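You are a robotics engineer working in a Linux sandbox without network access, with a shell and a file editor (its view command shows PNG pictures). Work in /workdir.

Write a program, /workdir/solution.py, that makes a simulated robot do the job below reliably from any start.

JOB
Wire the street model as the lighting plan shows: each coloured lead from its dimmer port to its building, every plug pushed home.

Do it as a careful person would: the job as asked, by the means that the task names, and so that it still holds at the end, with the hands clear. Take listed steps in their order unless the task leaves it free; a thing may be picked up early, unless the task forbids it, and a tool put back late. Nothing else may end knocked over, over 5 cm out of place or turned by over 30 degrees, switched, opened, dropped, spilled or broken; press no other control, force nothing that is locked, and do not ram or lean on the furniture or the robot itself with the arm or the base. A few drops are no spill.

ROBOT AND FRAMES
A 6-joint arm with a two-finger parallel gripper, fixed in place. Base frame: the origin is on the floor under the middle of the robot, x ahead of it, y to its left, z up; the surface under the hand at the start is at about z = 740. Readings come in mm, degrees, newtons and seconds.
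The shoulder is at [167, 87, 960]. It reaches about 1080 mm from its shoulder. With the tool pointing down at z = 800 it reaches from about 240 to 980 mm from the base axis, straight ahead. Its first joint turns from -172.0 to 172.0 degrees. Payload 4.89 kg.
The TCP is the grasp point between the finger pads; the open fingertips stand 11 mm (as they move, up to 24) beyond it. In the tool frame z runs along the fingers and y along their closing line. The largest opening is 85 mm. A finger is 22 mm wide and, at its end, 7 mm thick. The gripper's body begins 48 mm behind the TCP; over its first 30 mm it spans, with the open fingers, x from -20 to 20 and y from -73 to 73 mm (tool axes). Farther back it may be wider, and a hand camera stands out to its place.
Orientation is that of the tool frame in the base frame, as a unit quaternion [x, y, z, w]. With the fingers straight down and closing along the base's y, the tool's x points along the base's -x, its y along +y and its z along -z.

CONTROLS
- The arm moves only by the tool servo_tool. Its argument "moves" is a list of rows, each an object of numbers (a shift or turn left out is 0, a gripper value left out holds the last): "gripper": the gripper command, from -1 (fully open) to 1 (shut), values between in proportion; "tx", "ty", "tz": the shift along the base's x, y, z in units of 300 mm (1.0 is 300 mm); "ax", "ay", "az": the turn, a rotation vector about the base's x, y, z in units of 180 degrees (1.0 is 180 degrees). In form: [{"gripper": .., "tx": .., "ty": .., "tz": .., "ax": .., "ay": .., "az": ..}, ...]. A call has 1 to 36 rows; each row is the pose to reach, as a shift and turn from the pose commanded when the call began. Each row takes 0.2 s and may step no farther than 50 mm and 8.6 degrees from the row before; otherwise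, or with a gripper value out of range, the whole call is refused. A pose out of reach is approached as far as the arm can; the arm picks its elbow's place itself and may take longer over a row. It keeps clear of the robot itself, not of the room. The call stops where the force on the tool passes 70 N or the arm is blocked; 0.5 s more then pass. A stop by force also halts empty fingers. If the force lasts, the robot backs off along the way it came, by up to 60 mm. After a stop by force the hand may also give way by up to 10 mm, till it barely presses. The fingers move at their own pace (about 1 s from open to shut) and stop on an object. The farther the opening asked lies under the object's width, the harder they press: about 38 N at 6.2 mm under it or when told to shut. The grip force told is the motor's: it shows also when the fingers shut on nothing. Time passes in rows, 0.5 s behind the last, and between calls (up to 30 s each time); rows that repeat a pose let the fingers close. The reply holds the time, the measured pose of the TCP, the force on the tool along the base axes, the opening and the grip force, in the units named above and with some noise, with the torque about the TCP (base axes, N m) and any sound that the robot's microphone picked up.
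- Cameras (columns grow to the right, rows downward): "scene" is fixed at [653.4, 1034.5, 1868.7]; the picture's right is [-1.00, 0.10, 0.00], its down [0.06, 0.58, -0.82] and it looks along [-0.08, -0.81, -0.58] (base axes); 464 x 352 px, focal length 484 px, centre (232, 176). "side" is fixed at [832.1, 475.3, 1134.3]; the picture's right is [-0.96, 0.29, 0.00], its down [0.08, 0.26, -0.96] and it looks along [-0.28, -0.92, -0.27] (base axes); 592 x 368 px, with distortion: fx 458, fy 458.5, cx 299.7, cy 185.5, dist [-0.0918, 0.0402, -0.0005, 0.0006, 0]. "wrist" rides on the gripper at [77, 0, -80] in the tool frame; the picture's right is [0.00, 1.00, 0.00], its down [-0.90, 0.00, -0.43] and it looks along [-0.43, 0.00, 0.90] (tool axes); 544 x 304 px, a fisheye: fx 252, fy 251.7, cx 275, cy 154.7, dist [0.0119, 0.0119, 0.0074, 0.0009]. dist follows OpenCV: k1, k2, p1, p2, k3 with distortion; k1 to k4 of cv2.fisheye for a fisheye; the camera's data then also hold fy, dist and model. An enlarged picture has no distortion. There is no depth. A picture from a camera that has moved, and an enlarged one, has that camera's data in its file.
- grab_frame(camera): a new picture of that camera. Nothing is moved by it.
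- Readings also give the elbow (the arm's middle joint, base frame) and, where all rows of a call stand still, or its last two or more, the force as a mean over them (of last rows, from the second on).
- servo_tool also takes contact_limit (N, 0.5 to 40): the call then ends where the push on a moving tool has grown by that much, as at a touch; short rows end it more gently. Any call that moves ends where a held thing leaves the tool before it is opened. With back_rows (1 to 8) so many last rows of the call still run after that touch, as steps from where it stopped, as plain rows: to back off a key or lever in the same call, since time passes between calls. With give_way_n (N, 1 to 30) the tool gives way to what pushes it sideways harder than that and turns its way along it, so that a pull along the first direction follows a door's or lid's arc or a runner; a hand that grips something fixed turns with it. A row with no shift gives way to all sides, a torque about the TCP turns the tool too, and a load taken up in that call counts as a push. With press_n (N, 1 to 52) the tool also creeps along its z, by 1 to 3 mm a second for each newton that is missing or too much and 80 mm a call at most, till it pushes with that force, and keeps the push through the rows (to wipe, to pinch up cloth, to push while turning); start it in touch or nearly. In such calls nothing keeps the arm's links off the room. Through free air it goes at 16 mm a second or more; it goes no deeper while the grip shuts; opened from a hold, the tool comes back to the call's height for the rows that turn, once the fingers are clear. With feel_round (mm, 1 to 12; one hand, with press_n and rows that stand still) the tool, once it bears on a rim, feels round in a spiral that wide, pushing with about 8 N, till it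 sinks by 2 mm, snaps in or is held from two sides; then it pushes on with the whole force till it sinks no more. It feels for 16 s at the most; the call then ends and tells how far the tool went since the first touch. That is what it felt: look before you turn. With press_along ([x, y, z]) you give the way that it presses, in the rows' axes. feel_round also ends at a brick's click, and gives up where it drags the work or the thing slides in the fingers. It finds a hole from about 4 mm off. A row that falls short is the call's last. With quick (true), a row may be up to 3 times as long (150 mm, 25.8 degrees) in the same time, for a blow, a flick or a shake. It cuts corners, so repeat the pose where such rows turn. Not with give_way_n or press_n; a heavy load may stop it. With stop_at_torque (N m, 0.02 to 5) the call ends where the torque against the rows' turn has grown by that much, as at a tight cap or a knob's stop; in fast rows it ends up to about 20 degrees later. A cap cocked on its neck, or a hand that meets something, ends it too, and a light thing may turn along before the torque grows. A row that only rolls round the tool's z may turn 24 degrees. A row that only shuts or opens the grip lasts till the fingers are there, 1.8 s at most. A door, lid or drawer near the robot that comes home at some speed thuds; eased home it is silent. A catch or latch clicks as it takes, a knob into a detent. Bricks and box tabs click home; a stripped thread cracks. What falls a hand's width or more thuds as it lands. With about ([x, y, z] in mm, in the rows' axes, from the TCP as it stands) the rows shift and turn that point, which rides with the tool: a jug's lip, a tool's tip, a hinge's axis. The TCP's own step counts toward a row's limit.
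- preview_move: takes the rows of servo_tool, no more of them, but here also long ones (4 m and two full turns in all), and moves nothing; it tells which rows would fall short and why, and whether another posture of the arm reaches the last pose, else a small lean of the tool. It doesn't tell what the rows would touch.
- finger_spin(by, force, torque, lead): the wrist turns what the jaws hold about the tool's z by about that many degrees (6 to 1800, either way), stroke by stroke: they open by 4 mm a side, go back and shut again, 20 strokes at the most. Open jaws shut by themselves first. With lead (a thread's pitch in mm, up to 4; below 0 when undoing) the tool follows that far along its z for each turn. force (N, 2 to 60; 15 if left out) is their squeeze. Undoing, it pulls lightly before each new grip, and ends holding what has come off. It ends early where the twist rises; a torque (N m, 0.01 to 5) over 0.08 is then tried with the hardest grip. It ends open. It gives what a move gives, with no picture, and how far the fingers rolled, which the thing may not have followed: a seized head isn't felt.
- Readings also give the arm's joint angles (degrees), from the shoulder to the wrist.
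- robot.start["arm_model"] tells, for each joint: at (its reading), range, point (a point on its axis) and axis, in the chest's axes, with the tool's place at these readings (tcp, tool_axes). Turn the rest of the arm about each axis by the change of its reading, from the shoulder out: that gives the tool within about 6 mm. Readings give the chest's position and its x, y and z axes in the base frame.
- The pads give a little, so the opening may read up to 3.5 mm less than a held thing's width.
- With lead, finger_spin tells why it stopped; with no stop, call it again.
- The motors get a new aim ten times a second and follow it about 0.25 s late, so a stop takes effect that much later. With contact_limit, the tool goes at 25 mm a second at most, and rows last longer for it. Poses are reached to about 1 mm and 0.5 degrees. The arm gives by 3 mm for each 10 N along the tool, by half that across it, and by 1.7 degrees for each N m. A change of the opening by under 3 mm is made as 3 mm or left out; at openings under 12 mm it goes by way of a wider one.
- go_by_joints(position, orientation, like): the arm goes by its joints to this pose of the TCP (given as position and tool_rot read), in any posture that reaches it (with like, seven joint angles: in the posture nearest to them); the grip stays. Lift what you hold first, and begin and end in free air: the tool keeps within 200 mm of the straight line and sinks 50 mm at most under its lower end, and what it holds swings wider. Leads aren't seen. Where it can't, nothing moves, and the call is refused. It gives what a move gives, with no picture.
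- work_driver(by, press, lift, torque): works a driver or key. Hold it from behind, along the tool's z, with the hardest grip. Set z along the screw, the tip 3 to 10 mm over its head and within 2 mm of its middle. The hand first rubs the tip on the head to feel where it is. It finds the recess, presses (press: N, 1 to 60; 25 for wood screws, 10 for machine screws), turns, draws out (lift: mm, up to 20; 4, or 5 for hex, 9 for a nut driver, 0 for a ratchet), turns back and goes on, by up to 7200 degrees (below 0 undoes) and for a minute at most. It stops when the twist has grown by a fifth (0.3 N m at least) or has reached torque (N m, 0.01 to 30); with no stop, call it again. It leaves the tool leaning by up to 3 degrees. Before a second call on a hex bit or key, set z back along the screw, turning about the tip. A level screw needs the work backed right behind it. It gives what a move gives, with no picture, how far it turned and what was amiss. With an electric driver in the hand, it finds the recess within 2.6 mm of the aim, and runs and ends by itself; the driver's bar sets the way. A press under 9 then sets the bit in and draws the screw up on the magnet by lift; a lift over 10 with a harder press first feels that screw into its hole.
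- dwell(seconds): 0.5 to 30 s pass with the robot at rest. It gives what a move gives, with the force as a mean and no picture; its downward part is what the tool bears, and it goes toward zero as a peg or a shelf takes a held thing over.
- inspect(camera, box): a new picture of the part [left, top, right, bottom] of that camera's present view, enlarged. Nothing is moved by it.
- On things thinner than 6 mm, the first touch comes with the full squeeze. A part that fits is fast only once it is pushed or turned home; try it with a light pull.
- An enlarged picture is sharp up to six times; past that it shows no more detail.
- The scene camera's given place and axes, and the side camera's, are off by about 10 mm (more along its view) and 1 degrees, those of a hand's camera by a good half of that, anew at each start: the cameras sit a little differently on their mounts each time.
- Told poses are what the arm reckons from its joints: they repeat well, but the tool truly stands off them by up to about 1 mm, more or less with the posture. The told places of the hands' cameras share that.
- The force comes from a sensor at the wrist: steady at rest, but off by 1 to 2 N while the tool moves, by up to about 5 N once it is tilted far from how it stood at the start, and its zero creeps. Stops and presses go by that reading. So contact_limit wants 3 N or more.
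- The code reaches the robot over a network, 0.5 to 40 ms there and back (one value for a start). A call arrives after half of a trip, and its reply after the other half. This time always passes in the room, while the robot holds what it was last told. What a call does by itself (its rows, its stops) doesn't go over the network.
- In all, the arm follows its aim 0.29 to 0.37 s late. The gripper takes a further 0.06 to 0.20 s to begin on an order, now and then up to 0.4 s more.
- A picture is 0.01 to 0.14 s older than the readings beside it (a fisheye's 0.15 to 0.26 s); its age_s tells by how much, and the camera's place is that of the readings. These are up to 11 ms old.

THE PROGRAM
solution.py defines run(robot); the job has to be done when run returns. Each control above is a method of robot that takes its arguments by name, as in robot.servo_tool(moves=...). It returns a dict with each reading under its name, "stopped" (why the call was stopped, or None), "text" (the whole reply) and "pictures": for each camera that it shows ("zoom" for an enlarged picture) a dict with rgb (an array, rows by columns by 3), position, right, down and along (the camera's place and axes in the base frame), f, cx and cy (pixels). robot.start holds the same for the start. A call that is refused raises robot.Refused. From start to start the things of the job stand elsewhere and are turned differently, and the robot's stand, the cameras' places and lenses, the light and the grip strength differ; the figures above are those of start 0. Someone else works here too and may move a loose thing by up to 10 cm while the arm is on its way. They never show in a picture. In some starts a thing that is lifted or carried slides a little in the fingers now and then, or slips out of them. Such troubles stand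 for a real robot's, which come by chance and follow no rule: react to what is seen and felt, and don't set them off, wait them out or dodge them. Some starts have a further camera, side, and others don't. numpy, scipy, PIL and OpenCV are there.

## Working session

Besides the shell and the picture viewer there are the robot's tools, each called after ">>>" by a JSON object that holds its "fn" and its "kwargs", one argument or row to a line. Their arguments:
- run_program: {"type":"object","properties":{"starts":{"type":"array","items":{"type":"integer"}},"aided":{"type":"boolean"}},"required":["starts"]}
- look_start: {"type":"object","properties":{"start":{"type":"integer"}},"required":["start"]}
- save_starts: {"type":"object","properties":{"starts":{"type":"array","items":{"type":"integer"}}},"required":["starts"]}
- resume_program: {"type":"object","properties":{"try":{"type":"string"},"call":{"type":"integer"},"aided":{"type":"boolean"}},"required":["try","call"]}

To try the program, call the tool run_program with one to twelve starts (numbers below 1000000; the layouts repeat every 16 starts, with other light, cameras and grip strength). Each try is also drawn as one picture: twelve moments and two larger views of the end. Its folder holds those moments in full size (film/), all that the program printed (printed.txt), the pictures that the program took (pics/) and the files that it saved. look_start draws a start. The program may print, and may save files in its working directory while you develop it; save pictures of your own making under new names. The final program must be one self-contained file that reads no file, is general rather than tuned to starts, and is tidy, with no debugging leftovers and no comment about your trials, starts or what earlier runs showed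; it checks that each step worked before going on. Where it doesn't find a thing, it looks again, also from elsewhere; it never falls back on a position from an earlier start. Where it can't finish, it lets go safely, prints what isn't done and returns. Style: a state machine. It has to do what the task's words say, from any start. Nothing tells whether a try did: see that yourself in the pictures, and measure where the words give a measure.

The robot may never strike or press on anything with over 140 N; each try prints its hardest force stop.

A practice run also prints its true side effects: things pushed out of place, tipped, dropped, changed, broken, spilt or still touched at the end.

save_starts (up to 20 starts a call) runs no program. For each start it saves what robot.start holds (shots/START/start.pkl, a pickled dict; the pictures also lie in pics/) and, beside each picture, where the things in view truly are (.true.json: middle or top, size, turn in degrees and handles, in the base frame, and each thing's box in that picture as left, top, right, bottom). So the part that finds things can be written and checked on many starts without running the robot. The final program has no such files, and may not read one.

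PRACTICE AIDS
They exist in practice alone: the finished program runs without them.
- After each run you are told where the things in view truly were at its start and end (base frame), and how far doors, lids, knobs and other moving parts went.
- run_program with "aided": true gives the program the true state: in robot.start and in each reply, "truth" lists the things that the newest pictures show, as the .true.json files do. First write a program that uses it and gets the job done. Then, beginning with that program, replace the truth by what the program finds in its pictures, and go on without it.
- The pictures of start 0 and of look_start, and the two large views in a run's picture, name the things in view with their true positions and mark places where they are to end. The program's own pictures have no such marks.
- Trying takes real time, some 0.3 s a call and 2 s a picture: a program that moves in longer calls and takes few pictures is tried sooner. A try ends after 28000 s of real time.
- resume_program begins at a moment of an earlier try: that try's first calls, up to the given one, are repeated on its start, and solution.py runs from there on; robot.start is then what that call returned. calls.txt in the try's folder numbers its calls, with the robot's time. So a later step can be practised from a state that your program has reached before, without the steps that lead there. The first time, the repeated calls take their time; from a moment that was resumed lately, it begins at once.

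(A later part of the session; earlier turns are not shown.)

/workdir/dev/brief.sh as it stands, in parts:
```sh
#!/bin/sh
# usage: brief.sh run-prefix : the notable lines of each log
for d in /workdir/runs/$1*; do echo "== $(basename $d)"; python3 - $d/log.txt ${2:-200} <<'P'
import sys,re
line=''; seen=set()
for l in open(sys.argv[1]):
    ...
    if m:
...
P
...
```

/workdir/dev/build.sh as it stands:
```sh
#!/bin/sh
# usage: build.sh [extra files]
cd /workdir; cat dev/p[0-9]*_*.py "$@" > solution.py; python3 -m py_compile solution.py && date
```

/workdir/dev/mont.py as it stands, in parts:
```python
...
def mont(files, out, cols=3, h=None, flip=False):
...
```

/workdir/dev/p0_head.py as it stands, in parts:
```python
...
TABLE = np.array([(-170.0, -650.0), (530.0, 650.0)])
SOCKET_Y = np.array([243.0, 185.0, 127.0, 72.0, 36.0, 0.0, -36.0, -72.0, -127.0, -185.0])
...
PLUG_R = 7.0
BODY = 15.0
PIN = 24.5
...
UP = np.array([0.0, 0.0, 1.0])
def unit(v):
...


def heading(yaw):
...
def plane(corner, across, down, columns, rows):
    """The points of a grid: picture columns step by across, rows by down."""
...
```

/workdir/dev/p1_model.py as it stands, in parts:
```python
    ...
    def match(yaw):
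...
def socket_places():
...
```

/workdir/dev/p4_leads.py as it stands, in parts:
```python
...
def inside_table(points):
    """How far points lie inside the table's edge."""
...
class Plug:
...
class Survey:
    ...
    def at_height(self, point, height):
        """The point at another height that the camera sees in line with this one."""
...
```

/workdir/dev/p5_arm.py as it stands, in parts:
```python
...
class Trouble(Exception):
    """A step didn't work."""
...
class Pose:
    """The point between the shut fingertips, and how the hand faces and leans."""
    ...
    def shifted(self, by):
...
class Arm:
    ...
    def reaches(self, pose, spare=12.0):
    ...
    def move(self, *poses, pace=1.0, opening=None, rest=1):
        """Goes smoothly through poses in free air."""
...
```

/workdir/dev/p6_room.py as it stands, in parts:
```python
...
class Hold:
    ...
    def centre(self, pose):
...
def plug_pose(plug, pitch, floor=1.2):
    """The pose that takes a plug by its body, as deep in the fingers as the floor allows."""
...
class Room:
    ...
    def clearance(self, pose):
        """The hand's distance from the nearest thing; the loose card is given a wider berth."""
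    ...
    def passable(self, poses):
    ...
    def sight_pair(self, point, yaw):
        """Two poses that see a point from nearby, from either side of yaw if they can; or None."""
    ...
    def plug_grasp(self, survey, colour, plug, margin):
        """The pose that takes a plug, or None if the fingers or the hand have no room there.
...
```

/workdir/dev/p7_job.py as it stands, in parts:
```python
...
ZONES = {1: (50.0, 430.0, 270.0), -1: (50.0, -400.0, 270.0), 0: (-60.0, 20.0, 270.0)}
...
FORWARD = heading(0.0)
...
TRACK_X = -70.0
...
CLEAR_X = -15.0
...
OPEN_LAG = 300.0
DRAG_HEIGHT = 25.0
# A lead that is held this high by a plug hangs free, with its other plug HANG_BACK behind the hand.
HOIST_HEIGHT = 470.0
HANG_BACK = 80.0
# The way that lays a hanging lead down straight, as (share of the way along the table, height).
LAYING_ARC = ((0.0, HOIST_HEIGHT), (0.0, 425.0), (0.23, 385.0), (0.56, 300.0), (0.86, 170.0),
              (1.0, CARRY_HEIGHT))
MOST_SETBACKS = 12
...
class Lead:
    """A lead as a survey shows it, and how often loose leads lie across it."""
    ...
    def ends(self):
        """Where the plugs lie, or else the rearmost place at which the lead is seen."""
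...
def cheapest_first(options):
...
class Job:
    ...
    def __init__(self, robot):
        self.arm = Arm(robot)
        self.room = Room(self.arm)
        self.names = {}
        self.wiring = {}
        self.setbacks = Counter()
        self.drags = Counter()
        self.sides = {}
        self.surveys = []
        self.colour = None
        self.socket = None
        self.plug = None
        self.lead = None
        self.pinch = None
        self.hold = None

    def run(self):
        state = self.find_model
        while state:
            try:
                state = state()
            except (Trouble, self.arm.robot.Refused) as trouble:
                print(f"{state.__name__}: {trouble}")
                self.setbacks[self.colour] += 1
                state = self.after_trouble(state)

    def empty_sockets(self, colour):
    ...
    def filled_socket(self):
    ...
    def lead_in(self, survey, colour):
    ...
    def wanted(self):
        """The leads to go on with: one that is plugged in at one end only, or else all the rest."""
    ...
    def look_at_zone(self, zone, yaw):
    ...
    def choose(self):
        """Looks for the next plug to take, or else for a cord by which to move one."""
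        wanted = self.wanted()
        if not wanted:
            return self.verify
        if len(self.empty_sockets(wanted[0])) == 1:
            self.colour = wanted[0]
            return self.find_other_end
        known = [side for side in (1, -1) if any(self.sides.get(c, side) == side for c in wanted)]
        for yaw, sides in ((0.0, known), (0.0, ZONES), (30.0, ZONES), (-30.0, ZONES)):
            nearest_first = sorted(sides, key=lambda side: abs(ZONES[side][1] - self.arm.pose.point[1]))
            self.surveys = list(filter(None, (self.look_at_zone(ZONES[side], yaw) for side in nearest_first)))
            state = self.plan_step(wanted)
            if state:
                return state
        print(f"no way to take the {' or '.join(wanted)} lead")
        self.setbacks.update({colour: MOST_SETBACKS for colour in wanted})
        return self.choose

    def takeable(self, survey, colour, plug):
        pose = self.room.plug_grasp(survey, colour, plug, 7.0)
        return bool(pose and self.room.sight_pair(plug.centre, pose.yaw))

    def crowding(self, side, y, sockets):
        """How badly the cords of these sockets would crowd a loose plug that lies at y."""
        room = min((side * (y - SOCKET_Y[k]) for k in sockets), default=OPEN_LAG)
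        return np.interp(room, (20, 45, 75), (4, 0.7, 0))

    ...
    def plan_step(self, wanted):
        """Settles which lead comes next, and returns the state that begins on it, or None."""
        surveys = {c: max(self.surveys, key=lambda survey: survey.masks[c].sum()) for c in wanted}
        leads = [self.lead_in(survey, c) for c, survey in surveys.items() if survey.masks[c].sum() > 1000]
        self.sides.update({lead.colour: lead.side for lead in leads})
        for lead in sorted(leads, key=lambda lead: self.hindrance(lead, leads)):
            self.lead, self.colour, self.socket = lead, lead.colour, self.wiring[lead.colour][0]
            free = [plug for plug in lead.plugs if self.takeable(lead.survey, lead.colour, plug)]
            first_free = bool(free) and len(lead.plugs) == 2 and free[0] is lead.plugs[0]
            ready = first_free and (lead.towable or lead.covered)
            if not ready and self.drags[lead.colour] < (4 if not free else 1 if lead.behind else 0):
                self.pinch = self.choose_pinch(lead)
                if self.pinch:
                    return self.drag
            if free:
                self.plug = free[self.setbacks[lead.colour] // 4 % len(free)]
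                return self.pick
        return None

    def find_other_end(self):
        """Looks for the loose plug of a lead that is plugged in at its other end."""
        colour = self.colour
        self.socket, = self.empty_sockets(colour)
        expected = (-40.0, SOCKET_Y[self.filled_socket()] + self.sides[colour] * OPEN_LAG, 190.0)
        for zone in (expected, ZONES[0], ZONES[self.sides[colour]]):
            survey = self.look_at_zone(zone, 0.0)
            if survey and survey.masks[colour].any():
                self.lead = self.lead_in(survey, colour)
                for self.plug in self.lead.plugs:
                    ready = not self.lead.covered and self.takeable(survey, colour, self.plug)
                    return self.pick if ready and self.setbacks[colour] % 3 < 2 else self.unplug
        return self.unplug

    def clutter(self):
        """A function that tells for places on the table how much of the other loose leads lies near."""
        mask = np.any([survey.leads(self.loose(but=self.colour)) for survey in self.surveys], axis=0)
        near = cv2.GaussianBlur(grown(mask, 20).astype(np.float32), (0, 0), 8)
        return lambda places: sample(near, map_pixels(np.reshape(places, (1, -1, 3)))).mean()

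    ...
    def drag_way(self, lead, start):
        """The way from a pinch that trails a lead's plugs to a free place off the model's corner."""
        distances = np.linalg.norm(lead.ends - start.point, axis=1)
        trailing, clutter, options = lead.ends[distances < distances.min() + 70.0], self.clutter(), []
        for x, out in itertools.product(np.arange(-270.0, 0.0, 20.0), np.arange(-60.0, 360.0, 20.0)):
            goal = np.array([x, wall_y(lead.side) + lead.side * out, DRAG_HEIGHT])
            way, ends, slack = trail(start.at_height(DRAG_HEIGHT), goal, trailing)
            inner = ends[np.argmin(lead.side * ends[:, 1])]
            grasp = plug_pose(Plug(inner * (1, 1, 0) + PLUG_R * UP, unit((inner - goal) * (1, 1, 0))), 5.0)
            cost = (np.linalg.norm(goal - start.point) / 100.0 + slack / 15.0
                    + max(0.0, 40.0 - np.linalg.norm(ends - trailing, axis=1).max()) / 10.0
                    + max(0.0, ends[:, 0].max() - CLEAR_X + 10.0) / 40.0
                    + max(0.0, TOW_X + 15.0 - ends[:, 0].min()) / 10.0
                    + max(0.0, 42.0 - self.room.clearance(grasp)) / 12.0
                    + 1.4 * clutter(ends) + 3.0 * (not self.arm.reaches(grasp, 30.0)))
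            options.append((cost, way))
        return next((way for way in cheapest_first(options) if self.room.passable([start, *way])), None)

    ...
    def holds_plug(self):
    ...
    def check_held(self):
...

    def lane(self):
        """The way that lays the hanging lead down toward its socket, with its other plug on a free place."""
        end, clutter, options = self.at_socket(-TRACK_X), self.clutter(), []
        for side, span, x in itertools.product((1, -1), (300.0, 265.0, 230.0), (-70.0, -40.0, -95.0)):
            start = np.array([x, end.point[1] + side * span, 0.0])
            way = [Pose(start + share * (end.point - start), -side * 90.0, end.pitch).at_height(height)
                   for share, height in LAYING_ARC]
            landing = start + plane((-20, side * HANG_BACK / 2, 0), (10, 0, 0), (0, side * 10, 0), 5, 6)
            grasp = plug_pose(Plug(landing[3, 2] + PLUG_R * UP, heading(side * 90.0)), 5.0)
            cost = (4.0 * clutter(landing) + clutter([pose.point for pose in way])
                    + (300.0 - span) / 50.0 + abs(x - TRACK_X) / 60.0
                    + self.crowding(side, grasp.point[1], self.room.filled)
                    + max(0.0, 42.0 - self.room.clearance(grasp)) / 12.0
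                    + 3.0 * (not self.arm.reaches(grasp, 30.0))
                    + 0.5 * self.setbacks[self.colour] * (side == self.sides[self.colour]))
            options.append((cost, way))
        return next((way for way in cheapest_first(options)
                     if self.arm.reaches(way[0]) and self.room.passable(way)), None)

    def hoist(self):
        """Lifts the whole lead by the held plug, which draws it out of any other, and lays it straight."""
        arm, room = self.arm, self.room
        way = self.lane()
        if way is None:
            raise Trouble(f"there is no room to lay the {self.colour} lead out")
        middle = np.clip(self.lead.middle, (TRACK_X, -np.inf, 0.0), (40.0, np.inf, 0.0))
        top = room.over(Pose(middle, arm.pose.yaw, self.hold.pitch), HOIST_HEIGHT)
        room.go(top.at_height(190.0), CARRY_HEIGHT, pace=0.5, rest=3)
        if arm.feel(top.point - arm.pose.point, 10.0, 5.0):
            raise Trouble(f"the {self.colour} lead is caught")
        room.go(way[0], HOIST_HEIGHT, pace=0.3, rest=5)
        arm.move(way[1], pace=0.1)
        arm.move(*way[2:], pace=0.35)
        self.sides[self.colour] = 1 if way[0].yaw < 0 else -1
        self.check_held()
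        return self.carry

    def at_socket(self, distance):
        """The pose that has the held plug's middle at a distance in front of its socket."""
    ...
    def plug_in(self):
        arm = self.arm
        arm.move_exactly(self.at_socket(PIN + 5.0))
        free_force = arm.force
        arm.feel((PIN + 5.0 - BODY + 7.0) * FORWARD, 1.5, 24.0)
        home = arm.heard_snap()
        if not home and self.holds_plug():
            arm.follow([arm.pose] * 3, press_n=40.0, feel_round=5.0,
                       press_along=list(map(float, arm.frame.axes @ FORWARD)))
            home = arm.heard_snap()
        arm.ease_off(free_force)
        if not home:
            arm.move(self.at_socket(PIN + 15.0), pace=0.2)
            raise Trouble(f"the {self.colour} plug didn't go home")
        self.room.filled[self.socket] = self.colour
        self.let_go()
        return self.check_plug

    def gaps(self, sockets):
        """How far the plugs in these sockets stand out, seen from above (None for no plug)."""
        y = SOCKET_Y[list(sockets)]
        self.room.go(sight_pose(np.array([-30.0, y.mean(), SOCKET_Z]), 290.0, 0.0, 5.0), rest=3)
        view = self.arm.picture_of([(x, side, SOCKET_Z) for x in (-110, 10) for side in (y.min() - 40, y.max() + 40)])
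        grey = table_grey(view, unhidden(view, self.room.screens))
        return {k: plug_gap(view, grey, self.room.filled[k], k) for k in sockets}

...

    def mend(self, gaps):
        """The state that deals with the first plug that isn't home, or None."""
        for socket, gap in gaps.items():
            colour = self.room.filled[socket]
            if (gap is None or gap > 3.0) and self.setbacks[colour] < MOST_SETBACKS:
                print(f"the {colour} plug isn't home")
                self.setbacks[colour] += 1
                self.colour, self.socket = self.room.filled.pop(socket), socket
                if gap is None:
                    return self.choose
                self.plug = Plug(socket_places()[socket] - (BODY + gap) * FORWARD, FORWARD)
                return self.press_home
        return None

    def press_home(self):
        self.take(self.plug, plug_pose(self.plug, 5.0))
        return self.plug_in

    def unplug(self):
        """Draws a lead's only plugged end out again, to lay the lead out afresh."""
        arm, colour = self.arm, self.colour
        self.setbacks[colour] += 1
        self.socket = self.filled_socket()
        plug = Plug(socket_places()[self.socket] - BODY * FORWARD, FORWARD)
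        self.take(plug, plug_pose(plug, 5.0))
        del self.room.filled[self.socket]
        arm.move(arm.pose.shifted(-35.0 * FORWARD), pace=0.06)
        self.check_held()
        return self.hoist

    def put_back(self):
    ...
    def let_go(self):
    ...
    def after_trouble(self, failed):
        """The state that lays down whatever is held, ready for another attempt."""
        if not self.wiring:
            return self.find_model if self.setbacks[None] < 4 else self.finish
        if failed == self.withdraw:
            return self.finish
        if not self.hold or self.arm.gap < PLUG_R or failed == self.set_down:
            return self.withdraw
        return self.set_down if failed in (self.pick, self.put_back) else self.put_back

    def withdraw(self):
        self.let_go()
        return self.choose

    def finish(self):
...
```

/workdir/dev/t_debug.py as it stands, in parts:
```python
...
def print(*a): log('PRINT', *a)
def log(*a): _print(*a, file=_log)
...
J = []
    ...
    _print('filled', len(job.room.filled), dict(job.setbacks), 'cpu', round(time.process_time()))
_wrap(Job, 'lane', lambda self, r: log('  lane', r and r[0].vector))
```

```bash
cd /workdir && python3 - <<'E'
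p='dev/p7_job.py'; s=open(p).read()
def sub(a,b,new):
    global s
    i=s.index(a); j=s.index(b,i); s=s[:i]+new+s[j:]
def rep(a,b):
    global s
    assert s.count(a)==1,(s.count(a),a); s=s.replace(a,b)
sub('# A lead that is held this high','# The way that lays','''# A lead that is held this high by a plug hangs free.
HOIST_HEIGHT = 470.0
# Laid down, its other plug lands off the place where it hung, by (x, outward). That depends on
# whether it is laid to the side that its cord bends to.
LANDING = {True: (45.0, 0.0), False: (-90.0, 70.0)}
''')
rep('''        self.sides = {}
''','''        self.misses = []
        self.sides = {}
        self.bends = {}
        self.hung_at = {}
''')
rep('''                self.setbacks[self.colour] += 1
                state =''','''                self.setbacks[self.colour] += 1
                self.misses += [self.plug.centre] if self.plug else []
                state =''')
rep('''        pose = self.room.plug_grasp(survey, colour, plug, 7.0)
        return bool(pose and self.room.sight_pair(plug.centre, pose.yaw))
''','''        missed = sum(np.linalg.norm(place - plug.centre) < 12.0 for place in self.misses)
        pose = missed < 2 and self.room.plug_grasp(survey, colour, plug, 7.0)
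        return bool(pose and self.room.sight_pair(plug.centre, pose.yaw))
''')
rep('''        wanted = self.wanted()
        if not wanted:
            return self.verify
''','''        wanted, self.plug = self.wanted(), None
        if not wanted:
            return self.verify
''')
rep('''        print(f"no way to take the {' or '.join(wanted)} lead")
        self.setbacks.update({colour: MOST_SETBACKS for colour in wanted})
        return self.choose
''','''        print(f"no way to take the {' or '.join(wanted)} lead")
        self.setbacks.update({colour: 4 for colour in wanted})
        self.misses.clear()
        self.drags.clear()
        return self.choose
''')
rep('''                self.plug = free[self.setbacks[lead.colour] // 4 % len(free)]
''','''                self.plug = free[0]
                self.bends[lead.colour] = np.sign(np.cross(self.plug.axis, lead.middle - self.plug.centre)[2])
''')
sub('    def find_other_end','    def clutter','''    def find_other_end(self):
        """Looks for the loose plug of a lead that is plugged in at its other end."""
        colour, side = self.colour, self.sides[self.colour]
        self.socket, = self.empty_sockets(colour)
        expected = (-40.0, SOCKET_Y[self.filled_socket()] + side * OPEN_LAG, 190.0)
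        for survey in filter(None, (self.look_at_zone(zone, 0.0) for zone in (expected, ZONES[0], ZONES[side]))):
            if survey.masks[colour].any():
                self.lead = self.lead_in(survey, colour)
                self.plug = next(iter(self.lead.plugs), None)
            if self.plug:
                break
        if colour in self.hung_at:
            drift = (self.plug.centre[0] if self.plug else TABLE[0, 0] - 50.0) - self.hung_at.pop(colour)
            self.bends[colour] = side if drift > (LANDING[True][0] + LANDING[False][0]) / 2 else -side
        if self.plug and not self.lead.covered and self.takeable(self.lead.survey, colour, self.plug):
            return self.pick
        return self.unplug

''')
sub('    def lane','    def hoist','''    def lane(self):
        """The way that lays the hanging lead down toward its socket, with its other plug on a free place."""
        colour, end, clutter, options = self.colour, self.at_socket(-TRACK_X), self.clutter(), []
        for side, span, x in itertools.product((1, -1), (300.0, 265.0, 230.0), (-60.0, -80.0, -100.0, -120.0)):
            drift, out = LANDING[side == self.bends[colour]]
            start = np.array([x - drift, end.point[1] + side * span, 0.0])
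            way = [Pose(start + share * (end.point - start), -side * 90.0, end.pitch).at_height(height)
                   for share, height in LAYING_ARC]
            plug = Plug(start + (drift, side * out, PLUG_R), heading(side * 60.0))
            cost = (4.0 * clutter(plug.centre + plane((-20, -30, 0), (10, 0, 0), (0, 10, 0), 5, 7))
                    + clutter([pose.point for pose in way]) + self.awkwardness(plug)
                    + self.crowding(side, plug.centre[1], self.room.filled)
                    + (300.0 - span) / 50.0 + abs(x + 85.0) / 60.0 + max(0.0, abs(start[0] + 80.0) - 50.0) / 20.0
                    + 0.5 * (side != self.bends[colour]) + 0.4 * self.setbacks[colour] * (side == self.sides[colour]))
            options.append((cost, way))
        return next((way for way in cheapest_first(options)
                     if self.arm.reaches(way[0]) and self.room.passable(way)), None)

''')
rep('''        self.sides[self.colour] = 1 if way[0].yaw < 0 else -1
''','''        self.sides[self.colour], self.hung_at[self.colour] = 1 if way[0].yaw < 0 else -1, way[0].point[0]
''')
rep('''            grasp = plug_pose(Plug(inner * (1, 1, 0) + PLUG_R * UP, unit((inner - goal) * (1, 1, 0))), 5.0)
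''','''            plug = Plug(inner * (1, 1, 0) + PLUG_R * UP, unit((inner - goal) * (1, 1, 0)))
''')
rep('''                    + max(0.0, 42.0 - self.room.clearance(grasp)) / 12.0
                    + 1.4 * clutter(ends) + 3.0 * (not self.arm.reaches(grasp, 30.0)))
''','''                    + self.awkwardness(plug) + 1.4 * clutter(ends))
''')
rep('''    def crowding(self''','''    def awkwardness(self, plug):
        """How badly placed for the hand a plug would be if it came to lie about there."""
        grasp = plug_pose(plug, 5.0)
        return max(0.0, 42.0 - self.room.clearance(grasp)) / 12.0 + 3.0 * (not self.arm.reaches(grasp, 30.0))

    def crowding(self''')
open(p,'w').write(s)
E
cat > dev/t_allhoist.py <<'E'
Lead.towable = property(lambda self: False)
Lead.behind = property(lambda self: self.ends[:, 0].max() > CLEAR_X + 10.0 and J[0].drags[self.colour] < 9 and not any(J[0].takeable(self.survey, self.colour, p) for p in self.plugs))
E
sed -i "s/log('  lane', r and r\[0\].vector)/log('  lane', r and r[0].point, 'bend', self.bends[self.colour])/" dev/t_debug.py
cat > dev/hoists.sh <<'E'
#!/bin/sh
# usage: hoists.sh run-prefix : lane and landing of each hoist
python3 - /workdir/runs/$1* <<'P'
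import sys,re
for d in sys.argv[1:]:
    out=[]; lane=None
    for l in open(d+'/log.txt'):
        m=re.match(r'hoist #(\d+) t=\d+ (\w+)',l)
        if m: c=m[2]+'#'+m[1]
        m=re.match(r'  lane \[(.*)\] bend (\S+)',l)
        if m: lane=[float(v) for v in m[1].split()]; b=float(m[2])
        m=re.match(r'  gaps \{([3-7]): ([^,]*)\} (.*)',l)
        if m and lane:
            far=[p for p in eval(m[3]) if abs(p[0][2]-38)>3]
            nat='N' if b*lane[1]>0 else 'u'
            out.append(f"{c} {nat}({lane[0]:.0f},{lane[1]:.0f})->"+" ".join("(%d,%d,%d)"%tuple(p[0]) for p in far)); lane=None
    print(d.split('/')[-1],' '.join(out))
P
E
chmod +x dev/hoists.sh; python3 dev/x_plan.py 3 4 13; dev/build.sh dev/t_debug.py dev/t_allhoist.py
```

```text
3  cov:bbbg red:drag[  64 -362]->[-210 -315] white:drag[ -29 -370]->[-250 -375] yellow:drag[-106 -191]->[-270 -295] green:pickHOIST[ 64 448]->[-125 -336] blue:drag[-63 390]->[-250  412] (5s)
4  cov:rrrbw green:drag[-47 297]->[-270  352] blue:drag[-113  464]->[-230  492] yellow:drag[-146 -229]->[-210 -355] white:pickHOIST[ 209 -449]->[-125 -372] red:drag[   3 -435]->[-250 -295] (5s)
13  cov:bbyyyyyyw red:drag[  24 -314]->[-250 -315] green:pick blue:drag[-48 412]->[-230  492] white:pickHOIST[  85 -436]->[-125 -372] yellow:drag[ -33 -447]->[-250 -335] (4s)
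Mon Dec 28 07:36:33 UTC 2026
```

>>> {"fn": "run_program", "kwargs": {
  "starts": [1,4,13,7,8],
  "aided": true
}}

```text
start 1: the program ran to its end; ended at 998 s after 432 calls; force stops 0; side effects: none; picture: runs/024_start1/film.png
truly, at the start (base frame, mm): red model lead middle [387.0, -775.0, 746.0]; red plug middle [516.0, -775.0, 747.0], turned -104.0 degrees; red plug middle [506.0, -818.0, 747.0], turned -104.0 degrees; blue model lead middle [798.0, -137.0, 743.0]; blue plug middle [916.0, -188.0, 747.0], turned -124.0 degrees; blue plug middle [892.0, -225.0, 747.0], turned -124.0 degrees; yellow model lead middle [430.0, -451.0, 743.0]; yellow plug middle [480.0, -570.0, 747.0], turned -167.0 degrees; yellow plug middle [437.0, -580.0, 747.0], turned -167.0 degrees; green model lead middle [936.0, -76.0, 743.0]; green plug middle [1049.0, -139.0, 747.0], turned -129.0 degrees; green plug middle [1021.0, -173.0, 747.0], turned -129.0 degrees; white model lead middle [303.0, -596.0, 743.0]; white plug middle [360.0, -712.0, 747.0], turned -164.0 degrees; white plug middle [318.0, -724.0, 747.0], turned -164.0 degrees
truly, at the end (base frame, mm): red model lead middle [621.0, -219.0, 755.0]; red plug middle [669.0, -327.0, 778.0], turned -135.0 degrees; red plug middle [749.0, -247.0, 777.0], turned -136.0 degrees; blue model lead middle [516.0, -338.0, 753.0]; blue plug middle [529.0, -468.0, 778.0], turned -135.0 degrees; blue plug middle [644.0, -353.0, 778.0], turned -134.0 degrees; yellow model lead middle [640.0, -232.0, 758.0]; yellow plug middle [619.0, -378.0, 778.0], turned -136.0 degrees; yellow plug middle [789.0, -206.0, 778.0], turned -134.0 degrees; green model lead middle [465.0, -379.0, 756.0]; green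 plug middle [488.0, -509.0, 778.0], turned -136.0 degrees; green plug middle [593.0, -404.0, 778.0], turned -134.0 degrees; white model lead middle [567.0, -289.0, 758.0]; white plug middle [568.0, -429.0, 778.0], turned -135.0 degrees; white plug middle [708.0, -288.0, 778.0], turned -135.0 degrees; lighting plan middle [864.0, -605.0, 872.0], turned -152.0 degrees
filled 10 {'yellow': 3} cpu 42

start 4: the program ran to its end; ended at 824 s after 383 calls; force stops 0; side effects: none; picture: runs/024_start4/film.png
truly, at the start (base frame, mm): red model lead middle [269.0, -737.0, 744.0]; red plug middle [391.0, -775.0, 747.0], turned -121.0 degrees; red plug middle [372.0, -817.0, 747.0], turned -121.0 degrees; blue model lead middle [750.0, -72.0, 743.0]; blue plug middle [794.0, -193.0, 747.0], turned -170.0 degrees; blue plug middle [750.0, -201.0, 747.0], turned -170.0 degrees; yellow model lead middle [241.0, -515.0, 743.0]; yellow plug middle [338.0, -601.0, 747.0], turned -141.0 degrees; yellow plug middle [304.0, -628.0, 747.0], turned -141.0 degrees; green model lead middle [736.0, -199.0, 744.0]; green plug middle [848.0, -241.0, 747.0], turned -106.0 degrees; green plug middle [836.0, -284.0, 747.0], turned -106.0 degrees; white model lead middle [282.0, -724.0, 745.0]; white plug middle [316.0, -850.0, 747.0], turned -164.0 degrees; white plug middle [259.0, -851.0, 747.0], turned 174.0 degrees
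truly, at the end (base frame, mm): red model lead middle [551.0, -242.0, 762.0]; red plug middle [528.0, -327.0, 778.0], turned -135.0 degrees; red plug middle [608.0, -247.0, 778.0], turned -135.0 degrees; blue model lead middle [374.0, -335.0, 755.0]; blue plug middle [387.0, -468.0, 778.0], turned -135.0 degrees; blue plug middle [502.0, -353.0, 778.0], turned -135.0 degrees; yellow model lead middle [485.0, -215.0, 754.0]; yellow plug middle [649.0, -206.0, 778.0], turned -135.0 degrees; yellow plug middle [477.0, -378.0, 778.0], turned -136.0 degrees; green model lead middle [356.0, -441.0, 757.0]; green plug middle [346.0, -509.0, 778.0], turned -135.0 degrees; green plug middle [452.0, -404.0, 778.0], turned -135.0 degrees; white model lead middle [427.0, -290.0, 756.0]; white plug middle [426.0, -429.0, 778.0], turned -136.0 degrees; white plug middle [567.0, -288.0, 778.0], turned -135.0 degrees; lighting plan middle [729.0, -569.0, 872.0], turned -150.0 degrees
filled 10 {'green': 2} cpu 37

start 13: the program ran to its end; ended at 804 s after 349 calls; force stops 0; side effects: none; picture: runs/024_start13/film.png
truly, at the start (base frame, mm): red model lead middle [368.0, -666.0, 748.0]; red plug middle [459.0, -757.0, 747.0], turned -148.0 degrees; red plug middle [421.0, -780.0, 747.0], turned -148.0 degrees; blue model lead middle [806.0, -118.0, 743.0]; blue plug middle [860.0, -235.0, 747.0], turned -165.0 degrees; yellow model lead middle [275.0, -668.0, 743.0]; yellow plug middle [404.0, -666.0, 747.0], turned -99.0 degrees; yellow plug middle [397.0, -710.0, 747.0], turned -99.0 degrees; green model lead middle [792.0, -17.0, 744.0]; green plug middle [900.0, -89.0, 747.0], turned -134.0 degrees; green plug middle [869.0, -120.0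, 747.0], turned -134.0 degrees; white model lead middle [204.0, -613.0, 744.0]; white plug middle [275.0, -721.0, 747.0], turned -155.0 degrees; white plug middle [235.0, -739.0, 747.0], turned -156.0 degrees
truly, at the end (base frame, mm): red model lead middle [514.0, -170.0, 751.0]; red plug middle [643.0, -212.0, 778.0], turned -135.0 degrees; red plug middle [563.0, -292.0, 778.0], turned -135.0 degrees; blue model lead middle [416.0, -300.0, 757.0]; blue plug middle [423.0, -432.0, 778.0], turned -137.0 degrees; blue plug middle [538.0, -317.0, 778.0], turned -134.0 degrees; yellow model lead middle [512.0, -193.0, 763.0]; yellow plug middle [513.0, -343.0, 778.0], turned -135.0 degrees; yellow plug middle [684.0, -171.0, 778.0], turned -135.0 degrees; green model lead middle [360.0, -343.0, 754.0]; green plug middle [382.0, -473.0, 778.0], turned -135.0 degrees; green plug middle [487.0, -368.0, 778.0], turned -135.0 degrees; white model lead middle [457.0, -258.0, 760.0]; white plug middle [462.0, -393.0, 778.0], turned -135.0 degrees; white plug middle [602.0, -253.0, 778.0], turned -135.0 degrees; lighting plan middle [715.0, -589.0, 872.0], turned -131.0 degrees
filled 10 {} cpu 33

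start 7: the program ran to its end; ended at 1193 s after 531 calls; force stops 0; side effects: none; picture: runs/024_start7/film.png
truly, at the start (base frame, mm): red model lead middle [418.0, -718.0, 743.0]; red plug middle [531.0, -776.0, 747.0], turned -122.0 degrees; red plug middle [508.0, -813.0, 747.0], turned -122.0 degrees; blue model lead middle [954.0, -222.0, 743.0]; blue plug middle [1000.0, -335.0, 747.0], turned -160.0 degrees; yellow model lead middle [481.0, -579.0, 743.0]; yellow plug middle [560.0, -685.0, 747.0], turned -166.0 degrees; yellow plug middle [517.0, -696.0, 747.0], turned -166.0 degrees; green model lead middle [904.0, -167.0, 744.0]; green plug middle [1021.0, -199.0, 747.0], turned -101.0 degrees; green plug middle [1013.0, -243.0, 747.0], turned -101.0 degrees; white model lead middle [274.0, -725.0, 743.0]; white plug middle [401.0, -751.0, 747.0], turned -111.0 degrees; white plug middle [385.0, -792.0, 747.0], turned -111.0 degrees
truly, at the end (base frame, mm): red model lead middle [631.0, -205.0, 753.0]; red plug middle [670.0, -327.0, 778.0], turned -135.0 degrees; red plug middle [749.0, -247.0, 778.0], turned -135.0 degrees; blue model lead middle [518.0, -334.0, 752.0]; blue plug middle [529.0, -467.0, 777.0], turned -136.0 degrees; blue plug middle [644.0, -353.0, 778.0], turned -134.0 degrees; yellow model lead middle [634.0, -224.0, 768.0]; yellow plug middle [619.0, -378.0, 778.0], turned -135.0 degrees; yellow plug middle [790.0, -206.0, 778.0], turned -135.0 degrees; green model lead middle [465.0, -380.0, 755.0]; green plug middle [488.0, -509.0, 778.0], turned -135.0 degrees; green plug middle [593.0, -403.0, 778.0], turned -134.0 degrees; white model lead middle [567.0, -289.0, 758.0]; white plug middle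 [568.0, -429.0, 778.0], turned -135.0 degrees; white plug middle [708.0, -288.0, 778.0], turned -135.0 degrees; lighting plan middle [871.0, -590.0, 872.0], turned -120.0 degrees
filled 10 {'blue': 3, 'yellow': 2} cpu 48

start 8: the program ran to its end; ended at 1303 s after 556 calls; force stops 0; side effects: none; picture: runs/024_start8/film.png
truly, at the start (base frame, mm): red model lead middle [450.0, -719.0, 743.0]; red plug middle [528.0, -822.0, 747.0], turned -152.0 degrees; red plug middle [489.0, -843.0, 747.0], turned -153.0 degrees; blue model lead middle [811.0, -161.0, 743.0]; blue plug middle [894.0, -259.0, 747.0], turned -150.0 degrees; blue plug middle [856.0, -281.0, 747.0], turned -150.0 degrees; yellow model lead middle [479.0, -669.0, 744.0]; yellow plug middle [566.0, -697.0, 747.0], turned -147.0 degrees; green model lead middle [907.0, -233.0, 743.0]; green plug middle [969.0, -331.0, 747.0], turned -136.0 degrees; green plug middle [937.0, -361.0, 747.0], turned -136.0 degrees; white model lead middle [199.0, -659.0, 743.0]; white plug middle [295.0, -746.0, 747.0], turned -142.0 degrees; white plug middle [260.0, -773.0, 747.0], turned -142.0 degrees
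truly, at the end (base frame, mm): red model lead middle [582.0, -248.0, 765.0]; red plug middle [714.0, -283.0, 778.0], turned 45.0 degrees; red plug middle [634.0, -362.0, 778.0], turned -135.0 degrees; blue model lead middle [482.0, -366.0, 755.0]; blue plug middle [494.0, -503.0, 778.0], turned -136.0 degrees; blue plug middle [609.0, -388.0, 778.0], turned -134.0 degrees; yellow model lead middle [610.0, -321.0, 765.0]; yellow plug middle [754.0, -241.0, 777.0], turned -134.0 degrees; yellow plug middle [583.0, -413.0, 778.0], turned -135.0 degrees; green model lead middle [434.0, -398.0, 753.0]; green plug middle [558.0, -439.0, 778.0], turned -135.0 degrees; green plug middle [452.0, -544.0, 778.0], turned -135.0 degrees; white model lead middle [532.0, -324.0, 758.0]; white plug middle [532.0, -464.0, 778.0], turned -135.0 degrees; white plug middle [673.0, -324.0, 778.0], turned -135.0 degrees; lighting plan middle [854.0, -651.0, 872.0], turned -125.0 degrees
filled 10 {'green': 1, 'yellow': 5, 'red': 2} cpu 47
```

```bash
cd /workdir && dev/hoists.sh 024; dev/brief.sh 024 130 | sed 's/ \[[3-7]:[-0-9, ]*\]//g'
```

```text
024_start1 blue#59 N(-145,336)->(-114,373,7) green#141 N(-145,264)->(-72,250,7) yellow#215 N(-125,-300)->(-92,-378,14) yellow#259 N(-125,-300)->(-75,-353,9) red#320 N(-145,-228)->(-102,-237,7) white#381 N(-125,-372)->(-60,-343,7)
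024_start13 red#40 N(-125,337)->(-120,438,7) blue#124 N(-125,336)->(-116,434,14) green#188 N(-145,264)->(-90,242,11) white#246 N(-125,-372)->(-123,-383,7) yellow#301 N(-125,-300)->(-63,-292,7)
024_start4 green#91 u(-30,-336)->(-56,-391,7) blue#157 N(-125,336)->(-52,309,7) yellow#215 N(-145,300)->(-80,273,7) white#275 N(-125,-372)->(-66,-351,7) red#334 u(-30,372)->(-144,443,7)
024_start7 red#40 N(-145,-228)->(-120,-252,7) blue#143 u(-30,-264)->(-197,65,-286) blue#183 u(-30,-264)->(-189,38,-288) blue#222 u(-30,-264)->(-191,38,-290) blue#261 N(-145,266)->(-105,319,7) green#327 N(-145,264)->(-126,306,14) yellow#421 N(-125,-300)->(-118,-319,7) white#480 N(-125,-372)->(-62,-356,7)
024_start8 green#59 N(-145,229)->(-185,-28,-287) green#97 N(-125,-336)->(-124,-405,9) blue#162 N(-125,336)->(-73,328,7) yellow#235 N(-125,-300)-> yellow#293 N(-145,300)-> yellow#331 N(-125,-300)-> red#392 u(-30,-228)->(-4,-280,18) red#419 N(-145,-228)->(-145,-255,13) white#507 N(-125,-372)->(-64,-355,7)
== 024_start1
 drag#30:blue hoist#59:blue drag#112:green hoist#141:green drag#191:yellow hoist#215:yellow
    PRINT pick: the yellow plug can't be taken where it was seen
 unplug#253:yellow hoist#259:yellow
    #299 {'press_n': 40.0, 'feel_round': 5.0} [-10.5 244.2  36.4] F [-5.3 -1.6  2.2] gap 13.9 ['the tool went since the first touch: [
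 hoist#320:red hoist#381:white
== 024_start13
 hoist#40:red
    #81 {'press_n': 40.0, 'feel_round': 5.0} [-11.3 184.1  35.1] F [-1.6  1.4 -1.5] gap 14.0 ['the tool went since the first touch: [2
 drag#95:blue hoist#124:blue hoist#188:green hoist#246:white
    #282 {'press_n': 40.0, 'feel_round': 5.0} [-11.7 126.2  32.8] F [-0.8 -0.3 -1.3] gap 13.6 ['the tool went since the first touch: [
 hoist#301:yellow
== 024_start4
    PRINT pick: the green plug can't be taken where it was seen
 drag#62:green hoist#91:green hoist#157:blue hoist#215:yellow hoist#275:white hoist#334:red
== 024_start7
 hoist#40:red drag#95:green drag#114:blue hoist#143:blue unplug#177:blue hoist#183:blue unplug#216:blue hoist#222:blue unplug#255:blue hoist#261:blue hoist#327:green
    PRINT pick: the yellow plug can't be taken where it was seen
 drag#397:yellow hoist#421:yellow hoist#480:white
== 024_start8
 drag#30:blue hoist#59:green unplug#91:green hoist#97:green hoist#162:blue drag#211:yellow hoist#235:yellow
    PRINT pick: the yellow plug can't be taken where it was seen
 unplug#287:yellow hoist#293:yellow unplug#325:yellow hoist#331:yellow hoist#392:red unplug#413:red hoist#419:red
    #459 {'press_n': 40.0, 'feel_round': 5.0} [-19.8 185.2  31.2] F [-7.1  2.5 -1.8] gap 13.9 ['the tool went since the first touch: [
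    PRINT plug_in: the red plug didn't go home
 put_back#462:red hoist#507:white
```

```bash
cd /workdir && ls runs/024_start8/film | tail -4; python3 - <<'E'
import sys,glob; sys.path.insert(0,'dev'); from lib import *
ims=[]
for r in ('024_start4','024_start8','024_start7','023_start5'):
    for f in sorted(glob.glob(f'runs/{r}/pics/*zoom*.png'))[-3:]: ims.append(cv2.resize(cv2.rotate(cv2.imread(f),cv2.ROTATE_180),None,fx=.6,fy=.6,interpolation=cv2.INTER_AREA))
mont(ims,'v/b.png',6)
E
grep "^find_other_end.*yellow" -A4 runs/024_start8/log.txt | cut -c1-200 | head -30
```

```text
08_819s.png
09_964s.png
10_1133s.png
11_1303s.png
find_other_end #256 t=571 yellow 5 at [  1.  -0. 210.   0. -11.] gap 25.5
  survey d32 1 {'yellow': [([-176.0, -238.0], -124)]}
pick #258 t=575 yellow 0 at [ -74. -300.  301.   -0.   -1.] gap 25.5
  survey d33 1 {'yellow': [([-185.0, -214.0], 104)]}
  survey d34 1 {'yellow': [([-172.0, -230.0], -124)]}
--
find_other_end #264 t=586 yellow 0 at [-183. -249.  110. -124.    6.] gap 25.5
  survey d35 1 {'yellow': []}
  survey d36 4 {'yellow': [([-187.0, -218.0], 108)]}
pick #271 t=596 yellow 0 at [-125.   20.  417.    0.   -1.] gap 25.5
  survey d37 1 {'yellow': []}
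--
find_other_end #277 t=607 yellow 0 at [-191. -206.  110.  108.    6.] gap 25.5
  survey d39 1 {'yellow': [([-176.0, -239.0], -124)]}
pick #279 t=612 yellow 0 at [ -74. -300.  301.   -0.   -1.] gap 25.5
  survey d40 1 {'yellow': [([-185.0, -214.0], 104)]}
  survey d41 1 {'yellow': [([-172.0, -230.0], -124)]}
--
find_other_end #285 t=623 yellow 0 at [-183. -250.  110. -124.    6.] gap 25.5
  survey d42 1 {'yellow': [([-176.0, -239.0], -124)]}
unplug #287 t=628 yellow 0 at [ -74. -300.  301.   -0.   -1.] gap 25.5
    #291 {'contact_limit': 6.0} [-17.2  -0.3  30.7] F [-0.3  0.3  0.9] gap 25.5 []
    #293 {} [-52.5  -0.7  30.6] F [ 0.4 -0.1  0.1] gap 13.6 ['heard: pop']
--
find_other_end #313 t=709 yellow 5 at [  1.  -0. 210.   0. -11.] gap 25.2
  survey d44 1 {}
  survey d45 4 {'yellow': []}
  survey d46 4 {'yellow': []}
unplug #325 t=722 yellow 0 at [-86. 430. 399.   0.   9.] gap 25.2
--
```

View /workdir/runs/024_start8/film.png

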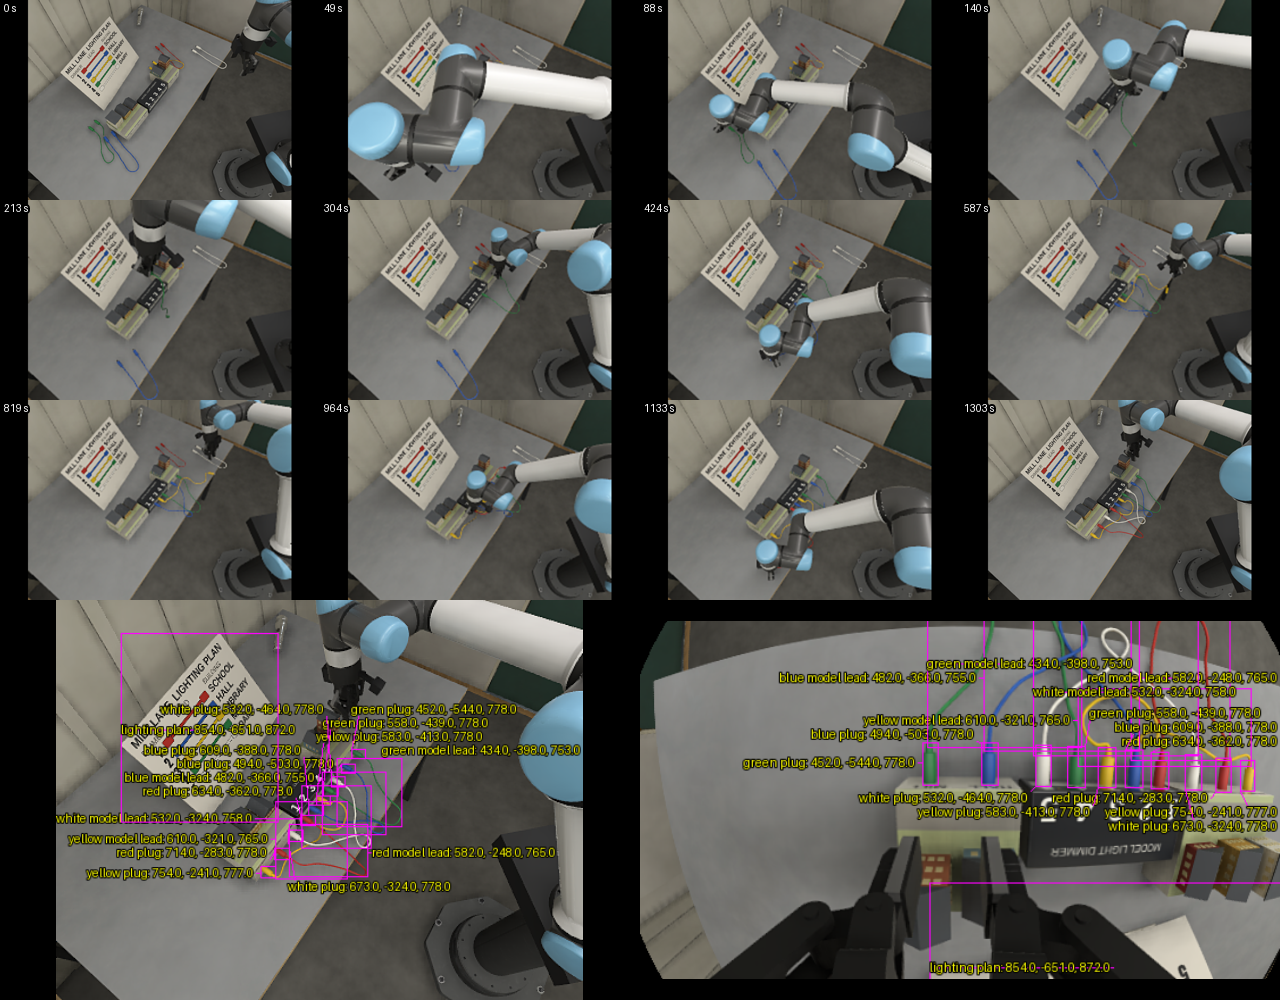

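```bash
cd /workdir && python3 - <<'E'
p='dev/p7_job.py'; s=open(p).read()
def sub(a,b,new):
    global s
    i=s.index(a); j=s.index(b,i); s=s[:i]+new+s[j:]
def rep(a,b):
    global s
    assert s.count(a)==1,(s.count(a),a); s=s.replace(a,b)
rep("LANDING = {True: (45.0, 0.0)","LANDING = {True: (40.0, 0.0)")
rep("(-60.0, -80.0, -100.0, -120.0)","(-50.0, -70.0, -90.0, -110.0)")
rep("abs(x + 85.0) / 60.0 + max(0.0, abs(start[0] + 80.0) - 50.0) / 20.0","abs(x - TRACK_X) / 60.0 + max(0.0, abs(start[0] - TRACK_X) - 55.0) / 15.0")
rep("pose = missed < 2 and self","pose = missed < 2 and inside_table(plug.centre) > 0.0 and self")
sub("        if not home:\n            arm.move(self.at_socket(PIN + 15.0)","    def gaps","""        if not home and self.holds_plug():
            self.room.filled.pop(self.socket, None)
            arm.move(self.at_socket(PIN + 15.0), pace=0.2)
            raise Trouble(f"the {self.colour} plug didn't go home")
        self.room.filled[self.socket] = self.colour
        return self.withdraw

""")
sub("    def mend","    def press_home",'''    def mend(self, gaps):
        """The state that deals with the first plug that isn't home, or None."""
        for socket, gap in gaps.items():
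            if gap is None or gap > 3.0:
                self.colour, self.socket = self.room.filled[socket], socket
                print(f"the {self.colour} plug isn't home")
                self.setbacks[self.colour] += 1
                if gap is None or self.setbacks[self.colour] >= MOST_SETBACKS:
                    del self.room.filled[socket]
                    return self.choose
                self.plug = Plug(socket_places()[socket] - (BODY + gap) * FORWARD, FORWARD)
                return self.press_home
        return None

''')
rep("""        del self.room.filled[self.socket]
        arm.move(arm.pose.shifted(-35.0 * FORWARD), pace=0.06)
        self.check_held()
""","""        arm.move(arm.pose.shifted(-35.0 * FORWARD), pace=0.06)
        self.check_held()
        del self.room.filled[self.socket]
""")
rep("""        if not self.hold or self.arm.gap < PLUG_R or failed == self.set_down:
            return self.withdraw
""","""        if not self.hold or self.arm.gap < PLUG_R or failed in (self.set_down, self.unplug):
            return self.withdraw
""")
rep("""    def withdraw(self):
        self.let_go()
        return self.choose
""","""    def withdraw(self):
        self.let_go()
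        return self.check_plug if self.socket in self.room.filled else self.choose
""")
open(p,'w').write(s)
E
sed -n '/def plug_in/,$p' dev/p7_job.py
```

```text
    def plug_in(self):
        arm = self.arm
        arm.move_exactly(self.at_socket(PIN + 5.0))
        free_force = arm.force
        arm.feel((PIN + 5.0 - BODY + 7.0) * FORWARD, 1.5, 24.0)
        home = arm.heard_snap()
        if not home and self.holds_plug():
            arm.follow([arm.pose] * 3, press_n=40.0, feel_round=5.0,
                       press_along=list(map(float, arm.frame.axes @ FORWARD)))
            home = arm.heard_snap()
        arm.ease_off(free_force)
        if not home and self.holds_plug():
            self.room.filled.pop(self.socket, None)
            arm.move(self.at_socket(PIN + 15.0), pace=0.2)
            raise Trouble(f"the {self.colour} plug didn't go home")
        self.room.filled[self.socket] = self.colour
        return self.withdraw

    def gaps(self, sockets):
        """How far the plugs in these sockets stand out, seen from above (None for no plug)."""
        y = SOCKET_Y[list(sockets)]
        self.room.go(sight_pose(np.array([-30.0, y.mean(), SOCKET_Z]), 290.0, 0.0, 5.0), rest=3)
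        view = self.arm.picture_of([(x, side, SOCKET_Z) for x in (-110, 10) for side in (y.min() - 40, y.max() + 40)])
        grey = table_grey(view, unhidden(view, self.room.screens))
        return {k: plug_gap(view, grey, self.room.filled[k], k) for k in sockets}

    def check_plug(self):
        return self.mend(self.gaps([self.socket])) or self.choose

    def verify(self):
        for group in (BUILDINGS[:3], PORTS, BUILDINGS[3:]):
            sockets = [k for k in group if k in self.room.filled]
            state = sockets and self.mend(self.gaps(sockets))
            if state:
                return state
        return self.finish

    def mend(self, gaps):
        """The state that deals with the first plug that isn't home, or None."""
        for socket, gap in gaps.items():
            if gap is None or gap > 3.0:
                self.colour, self.socket = self.room.filled[socket], socket
                print(f"the {self.colour} plug isn't home")
                self.setbacks[self.colour] += 1
                if gap is None or self.setbacks[self.colour] >= MOST_SETBACKS:
                    del self.room.filled[socket]
                    return self.choose
                self.plug = Plug(socket_places()[socket] - (BODY + gap) * FORWARD, FORWARD)
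                return self.press_home
        return None

    def press_home(self):
        self.take(self.plug, plug_pose(self.plug, 5.0))
        return self.plug_in

    def unplug(self):
        """Draws a lead's only plugged end out again, to lay the lead out afresh."""
        arm, colour = self.arm, self.colour
        self.setbacks[colour] += 1
        self.socket = self.filled_socket()
        plug = Plug(socket_places()[self.socket] - BODY * FORWARD, FORWARD)
        self.take(plug, plug_pose(plug, 5.0))
        arm.move(arm.pose.shifted(-35.0 * FORWARD), pace=0.06)
        self.check_held()
        del self.room.filled[self.socket]
        return self.hoist

    def put_back(self):
        """Lays the held plug on a free place of the table again, within its cord's reach."""
        colour, clutter, options = self.colour, self.clutter(), []
        if len(self.empty_sockets(colour)) == 1:
            places = [(side, SOCKET_Y[self.filled_socket()] + side * OPEN_LAG) for side in (1, -1)]
        else:
            side = self.sides[colour]
            places = [(side, wall_y(side) + side * out) for out in (170.0, 210.0, 130.0)]
        for (side, y), x in itertools.product(places, (-90.0, -60.0)):
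            pose = Pose(np.array([x, y, 25.0]), side * 55.0, 5.0)
            options.append((2.0 * clutter(pose.point) + self.crowding(side, y, self.room.filled)
                            + 0.5 * (side != self.sides[colour])
                            + 9.0 * (not self.room.can_take(pose.at_height(2.0), 15.0)), (side, pose)))
        self.sides[colour], pose = cheapest_first(options)[0]
        self.room.go(pose, CARRY_HEIGHT, pace=0.5)
        return self.set_down

    def set_down(self):
        self.arm.move(self.arm.pose.at_height(min(self.arm.pose.point[2], 45.0)), pace=0.5)
        self.arm.feel((2.0 - self.arm.pose.point[2]) * UP, 2.0, 4.0)
        self.let_go()
        return self.choose

    def let_go(self):
        self.hold = None
        self.arm.grip(OPENING)
        self.arm.move(self.room.over(self.arm.pose, 110.0), pace=0.6)

    # ---- ending

    def after_trouble(self, failed):
        """The state that lays down whatever is held, ready for another attempt."""
        if not self.wiring:
            return self.find_model if self.setbacks[None] < 4 else self.finish
        if failed == self.withdraw:
            return self.finish
        if not self.hold or self.arm.gap < PLUG_R or failed in (self.set_down, self.unplug):
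            return self.withdraw
        return self.set_down if failed in (self.pick, self.put_back) else self.put_back

    def withdraw(self):
        self.let_go()
        return self.check_plug if self.socket in self.room.filled else self.choose

    def finish(self):
        if not self.wiring:
            print("not done: the model or its plan wasn't found, so nothing is wired")
        for colour in self.wiring:
            if self.empty_sockets(colour):
                print(f"not done: {len(self.empty_sockets(colour))} of the {colour} lead's plugs aren't in")
        return None


def run(robot):
    Job(robot).run()
```

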